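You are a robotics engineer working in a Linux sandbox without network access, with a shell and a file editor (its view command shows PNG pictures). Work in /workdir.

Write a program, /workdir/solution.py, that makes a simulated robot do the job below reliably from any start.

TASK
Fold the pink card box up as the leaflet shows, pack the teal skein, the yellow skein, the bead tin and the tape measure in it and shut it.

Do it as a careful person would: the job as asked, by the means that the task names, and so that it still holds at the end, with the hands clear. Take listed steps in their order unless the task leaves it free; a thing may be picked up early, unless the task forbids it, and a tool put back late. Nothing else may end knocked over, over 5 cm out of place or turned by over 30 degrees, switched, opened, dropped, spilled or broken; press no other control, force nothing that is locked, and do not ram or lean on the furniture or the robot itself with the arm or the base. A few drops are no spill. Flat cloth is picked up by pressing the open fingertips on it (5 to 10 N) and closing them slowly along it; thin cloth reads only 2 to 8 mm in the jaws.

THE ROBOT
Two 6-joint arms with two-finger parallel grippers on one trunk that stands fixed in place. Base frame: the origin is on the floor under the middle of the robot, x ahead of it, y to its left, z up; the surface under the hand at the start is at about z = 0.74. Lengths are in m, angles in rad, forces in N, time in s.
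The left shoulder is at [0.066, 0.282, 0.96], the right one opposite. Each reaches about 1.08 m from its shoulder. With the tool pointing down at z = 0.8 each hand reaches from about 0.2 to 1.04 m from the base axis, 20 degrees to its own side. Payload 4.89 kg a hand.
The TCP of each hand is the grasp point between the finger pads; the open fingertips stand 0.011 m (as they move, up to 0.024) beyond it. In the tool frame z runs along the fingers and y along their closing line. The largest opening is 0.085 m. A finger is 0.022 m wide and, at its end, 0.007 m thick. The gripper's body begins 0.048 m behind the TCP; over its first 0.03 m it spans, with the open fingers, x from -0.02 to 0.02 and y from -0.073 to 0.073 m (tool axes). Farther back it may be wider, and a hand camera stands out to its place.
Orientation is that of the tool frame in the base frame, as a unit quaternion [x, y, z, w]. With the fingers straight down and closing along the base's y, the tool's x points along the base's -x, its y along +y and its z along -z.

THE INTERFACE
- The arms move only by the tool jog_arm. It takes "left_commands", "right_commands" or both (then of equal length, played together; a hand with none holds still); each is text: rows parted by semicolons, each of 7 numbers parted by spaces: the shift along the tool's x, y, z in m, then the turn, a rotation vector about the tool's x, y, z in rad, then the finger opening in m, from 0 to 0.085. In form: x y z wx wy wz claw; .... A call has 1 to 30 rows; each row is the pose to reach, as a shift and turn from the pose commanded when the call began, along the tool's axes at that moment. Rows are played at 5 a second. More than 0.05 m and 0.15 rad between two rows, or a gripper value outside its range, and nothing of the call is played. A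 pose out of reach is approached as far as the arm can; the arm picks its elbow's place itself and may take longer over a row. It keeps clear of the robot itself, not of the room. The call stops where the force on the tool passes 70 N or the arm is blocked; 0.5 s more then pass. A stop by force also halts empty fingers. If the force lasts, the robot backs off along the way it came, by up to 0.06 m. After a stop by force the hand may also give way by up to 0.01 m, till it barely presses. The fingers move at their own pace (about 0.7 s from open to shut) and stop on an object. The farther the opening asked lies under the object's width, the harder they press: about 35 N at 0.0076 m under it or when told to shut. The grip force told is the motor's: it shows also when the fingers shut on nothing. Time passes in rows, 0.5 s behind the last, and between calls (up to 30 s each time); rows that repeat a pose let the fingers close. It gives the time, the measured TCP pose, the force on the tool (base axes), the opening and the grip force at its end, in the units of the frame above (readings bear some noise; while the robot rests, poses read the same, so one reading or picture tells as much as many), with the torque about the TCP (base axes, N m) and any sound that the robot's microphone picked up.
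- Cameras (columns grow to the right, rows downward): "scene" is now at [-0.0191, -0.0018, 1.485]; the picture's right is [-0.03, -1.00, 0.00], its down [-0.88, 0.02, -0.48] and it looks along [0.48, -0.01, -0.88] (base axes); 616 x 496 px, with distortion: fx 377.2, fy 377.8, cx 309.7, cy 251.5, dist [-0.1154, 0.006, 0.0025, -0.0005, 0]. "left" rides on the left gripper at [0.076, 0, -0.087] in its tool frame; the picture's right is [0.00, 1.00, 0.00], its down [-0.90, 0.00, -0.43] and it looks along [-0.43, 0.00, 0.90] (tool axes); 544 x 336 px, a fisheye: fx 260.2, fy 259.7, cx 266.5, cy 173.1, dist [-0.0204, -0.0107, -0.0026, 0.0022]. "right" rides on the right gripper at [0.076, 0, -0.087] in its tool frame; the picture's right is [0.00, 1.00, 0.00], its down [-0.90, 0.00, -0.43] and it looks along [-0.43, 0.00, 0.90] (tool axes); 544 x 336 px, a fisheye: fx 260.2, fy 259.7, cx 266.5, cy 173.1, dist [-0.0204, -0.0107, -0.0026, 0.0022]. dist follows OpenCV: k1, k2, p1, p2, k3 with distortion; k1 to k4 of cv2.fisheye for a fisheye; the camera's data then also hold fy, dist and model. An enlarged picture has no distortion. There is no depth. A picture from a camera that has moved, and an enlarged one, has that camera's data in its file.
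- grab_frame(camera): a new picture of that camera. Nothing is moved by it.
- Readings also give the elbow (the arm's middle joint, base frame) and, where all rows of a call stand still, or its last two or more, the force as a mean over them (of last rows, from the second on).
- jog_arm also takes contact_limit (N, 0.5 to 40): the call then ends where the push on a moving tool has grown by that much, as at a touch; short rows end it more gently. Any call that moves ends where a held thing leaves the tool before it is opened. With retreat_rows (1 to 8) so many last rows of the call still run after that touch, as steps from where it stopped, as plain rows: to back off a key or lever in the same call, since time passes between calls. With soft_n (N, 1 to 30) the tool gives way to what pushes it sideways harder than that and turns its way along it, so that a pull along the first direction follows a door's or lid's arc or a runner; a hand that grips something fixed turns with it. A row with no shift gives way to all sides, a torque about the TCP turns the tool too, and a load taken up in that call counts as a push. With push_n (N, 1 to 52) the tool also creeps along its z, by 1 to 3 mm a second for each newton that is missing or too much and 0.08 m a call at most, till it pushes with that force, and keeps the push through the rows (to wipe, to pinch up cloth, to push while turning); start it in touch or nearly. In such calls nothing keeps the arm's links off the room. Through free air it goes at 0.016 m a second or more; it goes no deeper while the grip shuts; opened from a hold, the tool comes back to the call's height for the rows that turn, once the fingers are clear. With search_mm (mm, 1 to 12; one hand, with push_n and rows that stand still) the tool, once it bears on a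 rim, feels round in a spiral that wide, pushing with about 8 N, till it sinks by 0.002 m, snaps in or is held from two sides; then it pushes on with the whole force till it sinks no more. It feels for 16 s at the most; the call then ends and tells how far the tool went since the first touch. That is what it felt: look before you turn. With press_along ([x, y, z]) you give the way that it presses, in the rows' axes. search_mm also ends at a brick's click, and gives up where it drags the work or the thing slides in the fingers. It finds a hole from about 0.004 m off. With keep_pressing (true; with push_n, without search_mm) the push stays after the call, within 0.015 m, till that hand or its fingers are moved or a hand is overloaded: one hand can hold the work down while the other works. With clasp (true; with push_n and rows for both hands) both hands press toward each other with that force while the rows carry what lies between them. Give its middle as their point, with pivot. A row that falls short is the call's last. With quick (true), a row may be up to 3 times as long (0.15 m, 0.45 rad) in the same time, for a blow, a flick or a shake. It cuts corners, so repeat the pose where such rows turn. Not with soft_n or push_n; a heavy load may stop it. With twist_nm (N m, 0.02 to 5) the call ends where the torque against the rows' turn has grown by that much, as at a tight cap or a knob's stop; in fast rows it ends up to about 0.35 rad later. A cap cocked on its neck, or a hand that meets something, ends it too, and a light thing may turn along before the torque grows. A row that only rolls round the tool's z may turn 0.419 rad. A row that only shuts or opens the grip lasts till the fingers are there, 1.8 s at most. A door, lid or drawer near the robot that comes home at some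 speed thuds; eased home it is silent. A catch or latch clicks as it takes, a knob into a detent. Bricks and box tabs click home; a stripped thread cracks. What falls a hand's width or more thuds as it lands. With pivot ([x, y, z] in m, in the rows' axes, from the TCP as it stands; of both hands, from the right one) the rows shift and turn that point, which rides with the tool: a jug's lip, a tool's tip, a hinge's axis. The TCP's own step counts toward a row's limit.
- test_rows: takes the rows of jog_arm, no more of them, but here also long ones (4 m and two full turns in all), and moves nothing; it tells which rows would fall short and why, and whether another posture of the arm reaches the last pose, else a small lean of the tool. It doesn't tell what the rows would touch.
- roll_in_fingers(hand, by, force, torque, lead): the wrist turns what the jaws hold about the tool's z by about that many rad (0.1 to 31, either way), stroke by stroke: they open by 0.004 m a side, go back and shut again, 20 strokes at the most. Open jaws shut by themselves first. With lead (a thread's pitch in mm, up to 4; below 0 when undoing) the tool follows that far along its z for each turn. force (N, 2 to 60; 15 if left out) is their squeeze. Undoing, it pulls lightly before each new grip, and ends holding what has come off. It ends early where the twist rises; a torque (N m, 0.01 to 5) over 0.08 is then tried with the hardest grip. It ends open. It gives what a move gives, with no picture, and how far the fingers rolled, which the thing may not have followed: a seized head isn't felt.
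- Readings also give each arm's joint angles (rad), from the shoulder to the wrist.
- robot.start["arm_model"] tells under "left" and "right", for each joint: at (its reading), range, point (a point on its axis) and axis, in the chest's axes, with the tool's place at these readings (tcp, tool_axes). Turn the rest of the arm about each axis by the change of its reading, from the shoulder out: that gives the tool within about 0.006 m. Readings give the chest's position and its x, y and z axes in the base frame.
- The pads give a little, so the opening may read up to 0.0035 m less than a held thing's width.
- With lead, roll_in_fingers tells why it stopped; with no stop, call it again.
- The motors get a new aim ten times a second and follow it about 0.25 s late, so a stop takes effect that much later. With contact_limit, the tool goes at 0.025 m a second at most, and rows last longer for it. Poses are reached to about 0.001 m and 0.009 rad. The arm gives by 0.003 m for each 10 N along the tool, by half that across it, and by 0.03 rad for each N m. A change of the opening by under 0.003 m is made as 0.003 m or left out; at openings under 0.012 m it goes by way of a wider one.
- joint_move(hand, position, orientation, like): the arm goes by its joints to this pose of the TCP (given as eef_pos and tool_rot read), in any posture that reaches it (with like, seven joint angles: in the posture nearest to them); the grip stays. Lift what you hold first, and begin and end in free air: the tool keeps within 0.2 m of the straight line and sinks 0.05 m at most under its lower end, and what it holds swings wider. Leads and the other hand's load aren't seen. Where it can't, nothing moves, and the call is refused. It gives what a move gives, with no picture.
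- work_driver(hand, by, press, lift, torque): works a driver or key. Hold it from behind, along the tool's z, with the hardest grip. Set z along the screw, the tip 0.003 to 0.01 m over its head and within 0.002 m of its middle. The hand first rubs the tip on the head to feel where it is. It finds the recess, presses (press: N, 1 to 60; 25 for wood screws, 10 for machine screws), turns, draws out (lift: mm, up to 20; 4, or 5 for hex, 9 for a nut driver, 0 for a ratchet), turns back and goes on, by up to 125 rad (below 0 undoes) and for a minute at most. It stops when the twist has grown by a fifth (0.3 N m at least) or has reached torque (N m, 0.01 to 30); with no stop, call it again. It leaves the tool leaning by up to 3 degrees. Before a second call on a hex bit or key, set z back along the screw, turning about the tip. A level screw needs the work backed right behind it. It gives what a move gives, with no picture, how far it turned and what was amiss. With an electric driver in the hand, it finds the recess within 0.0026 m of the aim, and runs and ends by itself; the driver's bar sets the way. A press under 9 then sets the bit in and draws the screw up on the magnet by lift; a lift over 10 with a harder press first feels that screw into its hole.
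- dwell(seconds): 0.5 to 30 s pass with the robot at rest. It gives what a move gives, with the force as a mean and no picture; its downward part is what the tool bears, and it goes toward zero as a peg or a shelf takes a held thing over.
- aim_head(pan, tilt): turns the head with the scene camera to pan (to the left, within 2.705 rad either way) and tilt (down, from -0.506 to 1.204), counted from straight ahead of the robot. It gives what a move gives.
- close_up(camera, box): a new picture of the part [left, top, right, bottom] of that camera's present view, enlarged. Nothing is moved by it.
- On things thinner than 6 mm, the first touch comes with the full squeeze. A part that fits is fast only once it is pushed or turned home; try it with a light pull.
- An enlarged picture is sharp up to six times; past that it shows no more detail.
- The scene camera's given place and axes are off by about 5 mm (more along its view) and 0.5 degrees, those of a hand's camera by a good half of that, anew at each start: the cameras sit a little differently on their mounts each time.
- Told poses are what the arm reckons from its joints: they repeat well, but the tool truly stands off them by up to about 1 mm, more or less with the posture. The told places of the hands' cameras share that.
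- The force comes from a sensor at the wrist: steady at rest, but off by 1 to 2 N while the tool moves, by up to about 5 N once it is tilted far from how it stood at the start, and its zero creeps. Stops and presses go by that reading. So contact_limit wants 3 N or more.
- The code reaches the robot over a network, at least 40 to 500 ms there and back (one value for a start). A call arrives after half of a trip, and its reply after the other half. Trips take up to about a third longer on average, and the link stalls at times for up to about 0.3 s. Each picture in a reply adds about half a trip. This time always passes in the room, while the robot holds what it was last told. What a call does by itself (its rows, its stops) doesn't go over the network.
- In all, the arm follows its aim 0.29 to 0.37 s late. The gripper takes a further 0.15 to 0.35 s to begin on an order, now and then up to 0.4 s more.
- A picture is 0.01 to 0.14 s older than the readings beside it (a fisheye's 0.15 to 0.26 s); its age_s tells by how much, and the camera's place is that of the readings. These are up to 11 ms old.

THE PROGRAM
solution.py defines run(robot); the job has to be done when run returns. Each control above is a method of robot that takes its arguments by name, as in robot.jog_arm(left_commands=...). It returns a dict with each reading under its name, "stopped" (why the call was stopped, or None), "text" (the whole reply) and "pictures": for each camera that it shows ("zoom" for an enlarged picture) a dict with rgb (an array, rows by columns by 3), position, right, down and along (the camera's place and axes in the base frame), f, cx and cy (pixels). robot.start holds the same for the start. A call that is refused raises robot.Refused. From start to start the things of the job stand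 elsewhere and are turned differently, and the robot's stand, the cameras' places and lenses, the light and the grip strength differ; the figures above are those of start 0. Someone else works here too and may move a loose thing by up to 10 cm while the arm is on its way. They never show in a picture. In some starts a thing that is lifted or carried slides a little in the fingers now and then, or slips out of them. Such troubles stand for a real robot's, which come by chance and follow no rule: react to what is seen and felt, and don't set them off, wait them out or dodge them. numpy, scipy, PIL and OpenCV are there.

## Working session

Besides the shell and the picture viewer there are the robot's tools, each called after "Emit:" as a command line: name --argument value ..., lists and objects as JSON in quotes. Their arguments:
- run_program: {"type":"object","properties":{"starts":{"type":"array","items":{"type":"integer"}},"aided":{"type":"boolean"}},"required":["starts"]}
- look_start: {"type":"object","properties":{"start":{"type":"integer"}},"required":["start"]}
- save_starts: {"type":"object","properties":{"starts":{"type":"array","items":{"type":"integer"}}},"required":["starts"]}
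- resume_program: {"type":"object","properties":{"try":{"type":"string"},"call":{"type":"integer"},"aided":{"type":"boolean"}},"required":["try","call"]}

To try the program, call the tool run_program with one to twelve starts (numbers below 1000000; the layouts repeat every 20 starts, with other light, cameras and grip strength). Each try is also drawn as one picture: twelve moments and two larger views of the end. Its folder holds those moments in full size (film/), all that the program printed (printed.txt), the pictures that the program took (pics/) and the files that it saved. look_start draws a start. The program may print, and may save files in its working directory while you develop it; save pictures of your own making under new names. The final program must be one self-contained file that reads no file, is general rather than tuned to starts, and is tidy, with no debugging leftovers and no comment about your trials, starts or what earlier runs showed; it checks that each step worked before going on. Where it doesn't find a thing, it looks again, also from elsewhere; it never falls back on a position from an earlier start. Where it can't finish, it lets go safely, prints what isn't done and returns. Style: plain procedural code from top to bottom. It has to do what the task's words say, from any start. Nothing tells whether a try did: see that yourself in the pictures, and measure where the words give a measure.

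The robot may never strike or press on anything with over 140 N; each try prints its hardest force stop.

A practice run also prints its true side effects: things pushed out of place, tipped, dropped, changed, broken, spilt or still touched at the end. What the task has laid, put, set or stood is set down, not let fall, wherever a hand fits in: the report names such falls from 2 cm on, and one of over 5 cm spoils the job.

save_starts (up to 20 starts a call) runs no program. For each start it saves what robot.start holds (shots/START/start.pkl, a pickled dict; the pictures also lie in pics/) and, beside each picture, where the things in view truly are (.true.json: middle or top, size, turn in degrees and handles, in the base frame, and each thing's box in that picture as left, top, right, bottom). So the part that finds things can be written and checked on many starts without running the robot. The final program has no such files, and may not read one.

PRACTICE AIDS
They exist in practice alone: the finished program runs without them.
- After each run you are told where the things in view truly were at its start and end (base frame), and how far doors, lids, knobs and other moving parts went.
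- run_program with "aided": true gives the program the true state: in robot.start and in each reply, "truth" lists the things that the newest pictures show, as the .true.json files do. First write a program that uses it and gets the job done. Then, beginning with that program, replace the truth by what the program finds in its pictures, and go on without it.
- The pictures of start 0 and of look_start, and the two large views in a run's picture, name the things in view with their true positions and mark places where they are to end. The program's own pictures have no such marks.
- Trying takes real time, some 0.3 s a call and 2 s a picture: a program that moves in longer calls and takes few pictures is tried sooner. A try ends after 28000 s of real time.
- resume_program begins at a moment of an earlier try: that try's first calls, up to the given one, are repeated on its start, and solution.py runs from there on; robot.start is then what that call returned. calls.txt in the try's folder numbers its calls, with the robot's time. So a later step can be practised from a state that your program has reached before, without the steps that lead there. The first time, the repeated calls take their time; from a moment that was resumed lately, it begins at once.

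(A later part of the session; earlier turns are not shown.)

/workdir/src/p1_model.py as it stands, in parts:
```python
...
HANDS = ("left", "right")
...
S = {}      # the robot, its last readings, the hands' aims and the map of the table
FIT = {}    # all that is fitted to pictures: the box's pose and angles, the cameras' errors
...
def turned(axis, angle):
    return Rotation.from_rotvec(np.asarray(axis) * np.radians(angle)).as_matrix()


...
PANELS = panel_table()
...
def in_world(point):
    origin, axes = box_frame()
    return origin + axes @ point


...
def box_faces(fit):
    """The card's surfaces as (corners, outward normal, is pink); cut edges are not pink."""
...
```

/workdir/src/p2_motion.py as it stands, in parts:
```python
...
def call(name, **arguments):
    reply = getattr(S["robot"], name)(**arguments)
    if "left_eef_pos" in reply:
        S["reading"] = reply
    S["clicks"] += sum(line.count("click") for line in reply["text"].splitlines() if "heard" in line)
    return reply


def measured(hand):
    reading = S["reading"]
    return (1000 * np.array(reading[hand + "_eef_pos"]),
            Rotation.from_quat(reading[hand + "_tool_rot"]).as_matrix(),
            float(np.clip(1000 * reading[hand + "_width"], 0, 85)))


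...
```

Emit:
run_program --starts '[15]' --aided true

```text
start 15: the program ran to its end; ended at 57 s after 67 calls; force stops 0; side effects: none; picture: runs/037_start15/film.png
truly, at the start (base frame, m): pink card box middle [0.748, 0.062, 0.741], turned -59.0 degrees; skein middle [0.58, 0.311, 0.757], turned -102.0 degrees; pink card box inside top [0.749, 0.063, 0.743], turned -59.0 degrees; skein middle [0.656, 0.288, 0.757], turned -111.0 degrees; bead tin middle [0.738, -0.287, 0.756], turned -100.0 degrees; tape measure middle [0.659, -0.264, 0.754], turned -78.0 degrees; notions board middle [0.698, -0.274, 0.743], turned -108.0 degrees; skein board middle [0.618, 0.3, 0.743], turned -107.0 degrees; pink card box left front ear middle [0.618, 0.107, 0.741], turned to -0.0 degrees (shut 90.0, open 0.0); pink card box left side middle [0.693, 0.152, 0.741], turned to -0.0 degrees (shut 90.0, open 0.0); pink card box right front ear middle [0.728, -0.074, 0.741], turned to -0.0 degrees (shut 90.0, open 0.0); pink card box left back ear middle [0.766, 0.196, 0.741], turned to 0.0 degrees (shut 90.0, open 0.0); pink card box wall top middle [0.651, 0.003, 0.741], turned to -0.0 degrees (shut 90.0, open 0.0); pink card box inner wall middle [0.628, -0.011, 0.741], turned to 0.0 degrees (shut 90.0, open 0.0); pink card box front wall middle [0.674, 0.017, 0.741], turned to -0.0 degrees (shut 90.0, open 0.0); pink card box right side middle [0.802, -0.029, 0.741], turned to -0.0 degrees (shut 90.0, open 0.0)
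truly, at the end (base frame, m): pink card box middle [0.748, 0.062, 0.741], turned -59.0 degrees; skein middle [0.58, 0.311, 0.757], turned -102.0 degrees; pink card box inside top [0.749, 0.063, 0.743], turned -59.0 degrees; skein middle [0.656, 0.288, 0.757], turned -111.0 degrees; bead tin middle [0.738, -0.287, 0.756], turned -100.0 degrees; tape measure middle [0.659, -0.264, 0.754], turned -78.0 degrees; skein board middle [0.618, 0.3, 0.743], turned -107.0 degrees; notions board middle [0.698, -0.274, 0.743], turned -108.0 degrees; pink card box left front ear middle [0.618, 0.107, 0.741], turned to -0.0 degrees (shut 90.0, open 0.0); pink card box left side middle [0.693, 0.152, 0.741], turned to -0.0 degrees (shut 90.0, open 0.0)
truly, parts that move: pink card box left front ear turns from 90 (shut) to 0 (open) degrees: -0 at the start, -0 to -0 on the way, -0 at the end; pink card box left side turns from 90 (shut) to 0 (open) degrees: -0 at the start, -0 to -0 on the way, -0 at the end; pink card box right front ear turns from 90 (shut) to 0 (open) degrees: -0 at the start, -0 to -0 on the way, -0 at the end; pink card box left back ear turns from 90 (shut) to 0 (open) degrees: 0 at the start, 0 to 0 on the way, 0 at the end; pink card box wall top turns from 90 (shut) to 0 (open) degrees: -0 at the start, -0 to -0 on the way, -0 at the end; pink card box inner wall turns from 90 (shut) to 0 (open) degrees: 0 at the start, 0 to 0 on the way, 0 at the end; pink card box front wall turns from 90 (shut) to 0 (open) degrees: -0 at the start, -0 to -0 on the way, -0 at the end; pink card box right side turns from 90 (shut) to 0 (open) degrees: -0 at the start, -0 to -0 on the way, -0 at the end
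scene [0, 0, 616, 496] (500, 616, 3) 254.6 309.0 257.7 None
scene [210, 162, 380, 301] (500, 616, 3) 1206.7 361.6 323.4 None
left [66, 0, 466, 336] (544, 544, 3) 203.9 273.2 283.3 None
left [66, 0, 466, 336] (544, 544, 3) 203.9 273.2 283.3 None
left [66, 0, 466, 336] (544, 544, 3) 203.9 273.2 283.3 None
right [66, 0, 466, 336] (544, 544, 3) 203.9 273.2 283.3 None
right [66, 0, 466, 336] (544, 544, 3) 203.9 273.2 283.3 None
right [66, 0, 466, 336] (544, 544, 3) 203.9 273.2 283.3 None
   TEXT every row is in reach
P1 390 60 side[-64] earb[-64] in[62] hb[143] roll[-32] clk[86]
P1 390 -60 side[-81] earb[-75] in[53] hb[133] roll[-41] clk[61]
P1 720 60 side[-76] earb[-73] in[36] hb[151] roll[-61] clk[88]
P1 720 -60 side[-86] earb[-81] in[26] hb[143] !!left hand would fall short: row 6, 7 (row 6: joint 3 at its end (1 is at the shoulder); short by 0.011 m and 0.052 rad; no clear posture reaches the l roll[-70] clk[75]
P2 300 60 flap[29] w0[23] w86[43] top[-27] !!left hand would fall short: row 5, 6, 7 (row 5: the arm would meet the robot's body; short by 0.031 m and 0.087 rad; another posture of the arm reache corner[74] !!left hand would fall short: row 5, 6, 7 (row 5: the arm would meet the robot's body; short by 0.029 m and 0.105 rad; no clear posture reaches the last B[-54]
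P2 300 -60 flap[20] w0[14] w86[31] top[-38] corner[30] !!left hand would fall short: row 6, 7 (row 6: the arm would meet the robot's body; short by 0.022 m and 0.105 rad; another posture of the arm reaches t B[-63]
P2 540 60 flap[22] !!right hand would fall short: row 6, 7 (row 6: joint 3 at its end (1 is at the shoulder); short by 0.042 m and 0.017 rad; no clear posture reaches the  w0[17] w86[21] top[-3] corner[67] B[-29]
P2 540 -60 flap[15] w0[10] w86[12] top[-14] corner[47] B[-40]
P3 590 60 A[-160] !!right hand would fall short: row 6, 7 (row 6: joint 3 at its end (1 is at the shoulder); short by 0.054 m and 0.297 rad; no clear posture reaches the 
P3 590 -60 A[-166]
```

```bash
cd /workdir
cat > src/p3_vision.py <<'E'

# ---------------------------------------------------------------- seeing
# A view is an undistorted picture with its camera's data and its colours sorted out.

CELL = 5                                    # of the map of the table
MAP_X = np.arange(50, 1200, CELL)
MAP_Y = np.arange(-650, 651, CELL)
POSE = ["x", "y", "yaw"]


def colours(rgb):
    """Two hues that hardly change with the light: green to magenta, and blue to red."""
    red, green, blue = np.log(cv2.GaussianBlur(rgb.astype("f4"), (0, 0), 0.8) + 4).transpose(2, 0, 1)
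    return (red + blue) / 2 - green, (red - blue) / 2


def disc(radius):
    return cv2.getStructuringElement(cv2.MORPH_ELLIPSE, (2 * int(round(radius)) + 1,) * 2)


def sort_colours(view, target):
    """Mark card and table; whatever else is more than a thin line counts as unknown."""
    view["scale"] = view["f"] / np.linalg.norm(target - view["position"])
    magenta, warm = colours(view["rgb"])
    usual = (warm > -0.08) & (warm < 0.33)
    view["pink"] = (np.clip((magenta - 0.04) / 0.06, 0, 1) * usual).astype("f4")
    view["table"] = (magenta < -0.06) & (magenta > -0.25) & usual & (warm < 0.25)
    other = ((view["pink"] < 0.5) & ~view["table"]).astype("u1")
    other = cv2.morphologyEx(other, cv2.MORPH_OPEN, disc(max(2, 3 * view["scale"])))
    view["known"] = 1 - cv2.dilate(other, disc(3)).astype("f4")
    return view


def take_view(camera, box, target):
    picture = call("close_up", camera=camera, box=[int(edge) for edge in box])["pictures"]["zoom"]
    view = {"camera": camera, "rgb": picture["rgb"], "f": picture["f"], "centre": (picture["cx"], picture["cy"]),
            "position": 1000 * np.array(picture["position"]),
            "axes": np.column_stack([picture[axis] for axis in ("right", "down", "along")]),
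            "mount": np.eye(3) if camera == "scene" else measured(camera)[1]}
    return sort_colours(view, target)


def scene_view(points=None):
    """The head camera's picture of these points, or all that it sees."""
    picture = S["robot"].start["pictures"]["scene"]
    size = np.array(picture["rgb"].shape[1::-1])
    if points is None:
        return take_view("scene", [0, 0, *size], np.array([550, 0, FIT["z"]]))
    rays = (points / 1000 - picture["position"]) @ np.column_stack([picture[axis] for axis in ("right", "down", "along")])
    pixels = cv2.projectPoints(rays, np.zeros(3), np.zeros(3), np.array(
        [[picture["f"], 0, picture["cx"]], [0, picture["f"], picture["cy"]], [0, 0, 1]]), np.array(picture["dist"]))[0][:, 0]
    low, high = np.clip(pixels.min(0) - 12, 0, size - 40), np.clip(pixels.max(0) + 12, 40, size)
    return take_view("scene", [*low, *high], points.mean(0))


def hand_view(hand, target):
    height, width = S["robot"].start["pictures"][hand]["rgb"].shape[:2]
    return take_view(hand, [0.2 * width, 0, 0.8 * width, 0.85 * height], target)


def camera_place(view, fit):
    """The camera's position and axes, corrected by the errors of its mount."""
    error, mount = np.array([fit[view["camera"], i] for i in range(6)]), view["mount"]
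    return view["position"] + mount @ error[:3], turned(mount @ error[3:], 1) @ view["axes"]


def project(view, points, fit=FIT):
    position, axes = camera_place(view, fit)
    rays = (points - position) @ axes
    return view["f"] * rays[..., :2] / np.maximum(rays[..., 2:], 10) + view["centre"]


def from_above(view, image, xs, ys, height):
    """The image as it lies on a level plane: rows along the robot's x, columns along its y."""
    points = np.stack(np.broadcast_arrays(xs[:, None], ys[None], FIT["z"] + height), -1)
    return cv2.remap(image.astype("f4"), project(view, points).astype("f4"), None, cv2.INTER_LINEAR)


def drawn(view, fit):
    """How pink the view would be with the box as in fit."""
    position, axes = camera_place(view, fit)
    height, width = view["pink"].shape
    image = np.zeros((2 * height, 2 * width), "u1")
    for corners, normal, pink in sorted(box_faces(fit), key=lambda face: face[0][:, 2].mean()):
        if normal @ (position - corners[0]) > 0:
            rays = (corners - position) @ axes
            pixels = view["f"] * rays[:, :2] / np.maximum(rays[:, 2:], 10) + view["centre"]
            cv2.fillConvexPoly(image, np.round(32 * pixels + 8).astype("i4"), 255 * pink, cv2.LINE_8, 4)
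    return cv2.resize(image, (width, height), interpolation=cv2.INTER_AREA).astype("f4") / 255


def refine(views, keys, blurs=(6, 3, 1.2), doubts=None):
    """Adjust these entries of FIT till the drawn box matches the views, from coarse to fine.

    doubts says for some keys how far they can be off their present values.
    Returns how uncertain each entry is left.
    """
    prior = np.array([FIT[key] for key in keys])
    weight = np.array([(doubts or {}).get(key, 100.0) for key in keys]) ** -2
    for blur in blurs:
        def softened(view, image):
            size = max(1.0, blur * view["scale"])
            every = max(1, int(size))
            return cv2.GaussianBlur(image * view["known"], (0, 0), size)[::every, ::every].ravel() * every

        def slope(view, key):
            if isinstance(key, tuple) and key[0] != view["camera"]:
                return np.zeros_like(softened(view, view["pink"]))
            step = blur * (0.2 if key == "yaw" or isinstance(key, tuple) and key[1] > 2 else 0.5)
            step *= 0.3 if isinstance(key, tuple) and key[0] == "scene" and key[1] > 2 else 1
            before, after = (drawn(view, {**FIT, key: FIT[key] + way * step}) for way in (-1, 1))
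            return softened(view, after - before) / (2 * step)

        slopes = [np.column_stack([slope(view, key) for key in keys]) for view in views]
        for _ in range(4):
            normal, pull = np.diag(weight), weight * (prior - [FIT[key] for key in keys])
            for view, jacobian in zip(views, slopes):
                normal = normal + jacobian.T @ jacobian
                pull = pull + jacobian.T @ softened(view, view["pink"] - drawn(view, FIT))
            for key, change in zip(keys, np.linalg.solve(normal, pull)):
                FIT[key] += change
    return dict(zip(keys, np.sqrt(np.diag(np.linalg.inv(normal)))))


def search_box(view):
    """Find the box anywhere on the table, taking its folds as they are in FIT."""
    evidence = from_above(view, view["pink"] - view["table"], MAP_X, MAP_Y, 3)
    near, best = np.arange(-300, 301, CELL), (-np.inf,)
    for yaw in range(-180, 180, 4):
        shape = from_above(view, drawn(view, {**FIT, "yaw": yaw}), FIT["x"] + near, FIT["y"] + near, 3)
        shape = 1.5 * shape - 0.5 * cv2.dilate(shape, disc(4))
        scores = cv2.filter2D(evidence, -1, shape, borderType=cv2.BORDER_CONSTANT)
        row, column = np.unravel_index(scores.argmax(), scores.shape)
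        best = max(best, (scores.max(), float(MAP_X[row]), float(MAP_Y[column]), float(yaw)))
    FIT.update(zip(POSE, best[1:]))
    refine([view], POSE, (12, 6))


def box_corners():
    return np.vstack([corners for corners, _, _ in box_faces(FIT)])

E
cat > dev/v1.py <<'E'
import sys,pickle,time; sys.path.insert(0,'.')
exec(''.join(open(f).read() for f in ('src/p1_model.py','src/p2_motion.py','src/p3_vision.py')))
from PIL import Image
def mkview(d,target):
    p=d['pic']
    return sort_colours(dict(camera=d['cam'],rgb=p['rgb'],f=p['f'],centre=(p['cx'],p['cy']),position=1000*np.array(p['position']),axes=np.column_stack([p[a] for a in('right','down','along')]),mount=np.eye(3) if d['cam']=='scene' else d['tool'][1]),target)
def overlay(v):
    e=drawn(v,FIT); d=(v['pink']-e)*v['known']; im=v['rgb'].astype('f4')*(0.5+0.5*v['known'][...,None])
    im=im*(1-abs(d)[...,None])+np.maximum(d,0)[...,None]*[255,255,0]+np.maximum(-d,0)[...,None]*[0,255,255]
    return im.astype('u1')
def sheet(ims,c=3,w=520,f='dev/m0.png'):
    h=max(int(i.shape[0]*w/i.shape[1]) for i in ims); out=np.zeros((h*((len(ims)+c-1)//c),w*c,3),'u1')
    for k,i in enumerate(ims):
        i=cv2.resize(i,(w,int(i.shape[0]*w/i.shape[1])),interpolation=cv2.INTER_AREA); out[k//c*h:k//c*h+i.shape[0],k%c*w:k%c*w+w]=i
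    Image.fromarray(out).save(f)
def reset():
    FIT.update(dict.fromkeys(PANELS,0.0),x=550.,y=0.,z=740.,yaw=0.); FIT.update({(c,i):0.0 for c in('scene',*HANDS) for i in range(6)})
if __name__=='__main__':
    D=pickle.load(open(sys.argv[1]+'/data.pkl','rb')); reset()
    t=time.time(); full=mkview(D[0],np.array([550,0,740.])); search_box(full); print([FIT[k] for k in POSE],time.time()-t)
    V=[mkview(d,in_world(np.array([0,48,0.]))) for d in D[1:]]
    refine(V[:1],POSE); print([FIT[k] for k in POSE],time.time()-t)
    db={(c,i):([5,0.5] if c=='scene' else [3,0.3])[i>2] for c in('scene',*HANDS) for i in range(6)}
    u=refine(V,POSE+list(db),(10,5,2.5,1.2),db); print([FIT[k] for k in POSE],time.time()-t)
    for c in('scene',*HANDS): print(c,np.round([FIT[c,i] for i in range(6)],2),np.round([u[c,i] for i in range(6)],2))
    keep=dict(FIT)
    for v in V:
        refine([v],POSE,(2,1.2)); print(v['camera'],np.round([FIT[k]-keep[k] for k in POSE],2)); FIT.update(keep)
    sheet([overlay(v) for v in V[:4]],2,750)
E
python3 dev/v1.py runs/037_start15
```

```text
[np.float64(744.0447416150847), np.float64(73.52274770434998), np.float64(-58.44606029155162)] 1.0783305168151855
[np.float64(740.5652600958543), np.float64(71.55894980436405), np.float64(-58.39969544889174)] 1.369170904159546
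[np.float64(747.7193834661467), np.float64(61.33209679299971), np.float64(-58.85139372632626)] 8.136331558227539
scene [ 0.25 -1.7   9.35 -0.22  0.08 -0.49] [0.45 0.64 0.59 0.04 0.03 0.04]
left [ 0.19  1.08 -2.    0.02 -0.15  0.42] [0.19 0.16 0.1  0.03 0.04 0.04]
right [ 1.05  2.92  1.09  0.15  0.17 -0.33] [0.19 0.17 0.11 0.03 0.03 0.04]
scene [ 0.03 -0.06  0.05]
left [-0.23  0.88 -0.24]
left [-0.02  0.01 -0.03]
left [ 0.28  0.33 -0.16]
right [ 0.33 -0.47  0.12]
right [-0.2  -0.33  0.11]
right [-0.26 -0.21  0.17]
```

View /workdir/dev/m0.png

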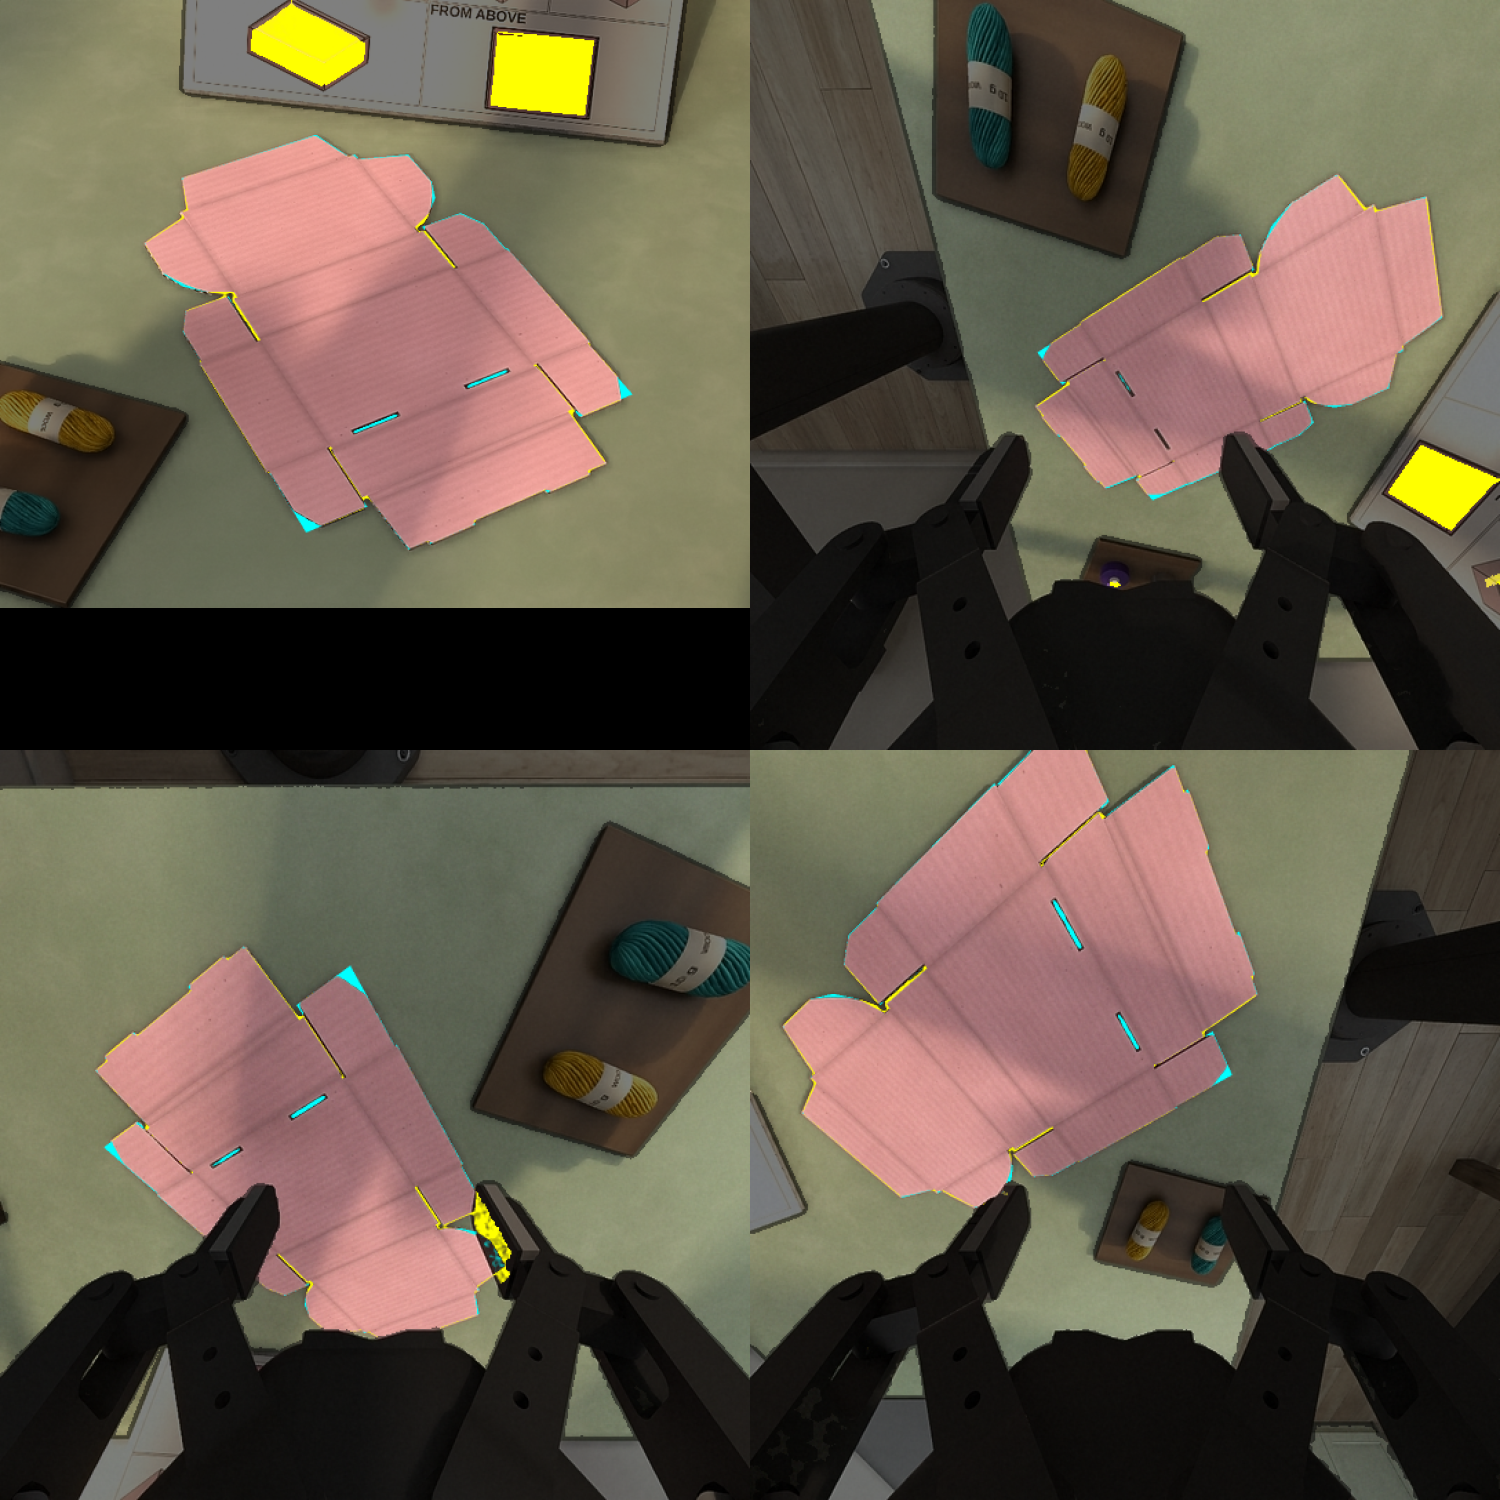

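```bash
cd /workdir; ls src dev; cat dev/mk; cat src/p1_model.py
```

```text
dev:
col.py
e1.py
e10.py
e11.py
e12.py
e13.py
e14.py
e15.py
e16.py
e17.py
e18.py
e19.py
e2.py
e20.py
e21.py
e22.py
e23.py
e24.py
e3.py
e4.py
e5.py
e6.py
e7.py
e8.py
e9.py
geo.py
lay.py
lib0.py
lib1.py
m0.png
m1.png
mk
mont.py
port.png
port.py
rect.png
rect.py
sheet.png
sheet.py
t1.py
t2.py
top.png
top.py
v1.py

src:
p1_model.py
p2_motion.py
p3_vision.py
#!/bin/bash
cd /workdir; cat src/p*.py > solution.py; for n in "$@"; do cat dev/$n.py >> solution.py; done; python3 -m py_compile solution.py
"""Fold the pink card box as its leaflet shows, pack the kit into it and shut it.

Lengths are in mm, angles in degrees and forces in N. The box frame has its origin on
the table under the middle of the base, Y toward the lid, X to the right as seen from
the front wall and Z up. A panel's angle is 0 when flat and 90 when folded square.
"""
import re

import cv2
import numpy as np
from scipy import ndimage, sparse
from scipy.sparse.csgraph import dijkstra
from scipy.spatial.transform import Rotation

HANDS = ("left", "right")
SIGN = {"left": -1, "right": 1}
UP = np.array([0.0, 0.0, 1.0])

S = {}      # the robot, its last readings, the hands' aims and the map of the table
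FIT = {}    # all that is fitted to pictures: the box's pose and angles, the cameras' errors


class Failed(Exception):
    """A step went wrong."""


def unit(vector):
    return np.asarray(vector, float) / np.linalg.norm(vector)


def heading(azimuth):
    return np.array([np.cos(np.radians(azimuth)), np.sin(np.radians(azimuth)), 0.0])


def turned(axis, angle):
    return Rotation.from_rotvec(np.asarray(axis) * np.radians(angle)).as_matrix()


def wrapped(angle):
    return (angle + 180) % 360 - 180


def rectangle(x0, x1, y0, y1):
    return [(x0, y0), (x1, y0), (x1, y1), (x0, y1)]


# ---------------------------------------------------------------- the box

def panel_table():
    """name: (parent, point on the crease, azimuth away from it, outline on the flat blank).

    The first edge of each outline is the panel's crease.
    """
    panels = {
        "base": (None, (0, 0), 0, rectangle(-81.5, 81.5, -61.5, 61.5)),
        "front": ("base", (0, -61.5), 270, rectangle(-83, 83, -61.5, -109.4)),
        "top": ("front", (0, -109.4), 270, rectangle(-79, 79, -109.4, -116.7)),
        "inner": ("top", (0, -116.7), 270, [(-79, -116.7), (79, -116.7), (76, -162.5), (-76, -162.5)]),
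        "back": ("base", (0, 61.5), 90, rectangle(-81.5, 81.5, 61.5, 109.3)),
        "lid": ("back", (0, 109.3), 90, rectangle(-78, 78, 109.3, 222.4)),
        "flap": ("lid", (0, 222.4), 90, [(-72, 222.4), (72, 222.4), (61, 262.5), (-61, 262.5)]),
    }
    for hand, s in SIGN.items():
        half = {
            " side": ("base", (81.5, 0), 90 - 90 * s, [(81.5, -59), (81.5, 59), (130, 59), (130, -59)]),
            " front ear": (hand + " side", (0, -58), 270, rectangle(84, 128.5, -58, -118)),
            " back ear": (hand + " side", (0, 58), 90,
                          [(84, 58), (128.5, 58), (128.5, 94), (118.5, 114), (84, 114)]),
            " wing": ("lid", (77, 0), 90 - 90 * s,
                      [(77, 116), (77, 215.5), (117.3, 201), (117.3, 160), (110, 141), (97, 127)]),
            " tab": ("inner", (0, -162.5), 270, rectangle(28, 61.5, -162.5, -165.5)),
        }
        for name, (parent, (x, y), azimuth, outline) in half.items():
            panels[hand + name] = (parent, (s * x, y), azimuth, [(s * a, b) for a, b in outline])
    return panels


PANELS = panel_table()
HALF_CARD = 1.5


def box_frame(fit=FIT):
    return np.array([fit["x"], fit["y"], fit["z"]]), turned(UP, fit["yaw"])


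def in_world(point):
    origin, axes = box_frame()
    return origin + axes @ point


def panel_frames(fit):
    """Where each panel's middle plane is: name -> (origin, axes) of its flat coordinates."""
    origin, axes = box_frame(fit)
    frames = {None: (origin + UP * HALF_CARD, axes)}
    for name, (parent, crease, azimuth, _) in PANELS.items():
        origin, axes = frames[parent]
        fold = turned(heading(azimuth - 90), fit[name])
        crease = np.array([*crease, 0.0])
        frames[name] = (origin + axes @ (crease - fold @ crease), axes @ fold)
    return frames


def box_faces(fit):
    """The card's surfaces as (corners, outward normal, is pink); cut edges are not pink."""
    frames, faces = panel_frames(fit), []
    for name, (parent, _, _, outline) in PANELS.items():
        origin, axes = frames[name]
        corners = origin + np.array(outline, float) @ axes[:, :2].T
        for normal, before in ((side * axes[:, 2], side * frames[parent][1][:, 2]) for side in (1, -1)):
            faces.append((corners + HALF_CARD * normal, normal, True))
            if parent:
                crease = np.vstack([corners[:2] + HALF_CARD * normal, corners[1::-1] + HALF_CARD * before])
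                faces.append((crease, normal + before, True))
        if name.endswith((" ear", " side", " wing")):
            edge = corners[1:3] if name.endswith(" ear") else corners[2:4]
            lift = HALF_CARD * axes[:, 2]
            faces.append((np.vstack([edge + lift, edge[::-1] - lift]), edge.mean(0) - corners.mean(0), False))
    return faces
```

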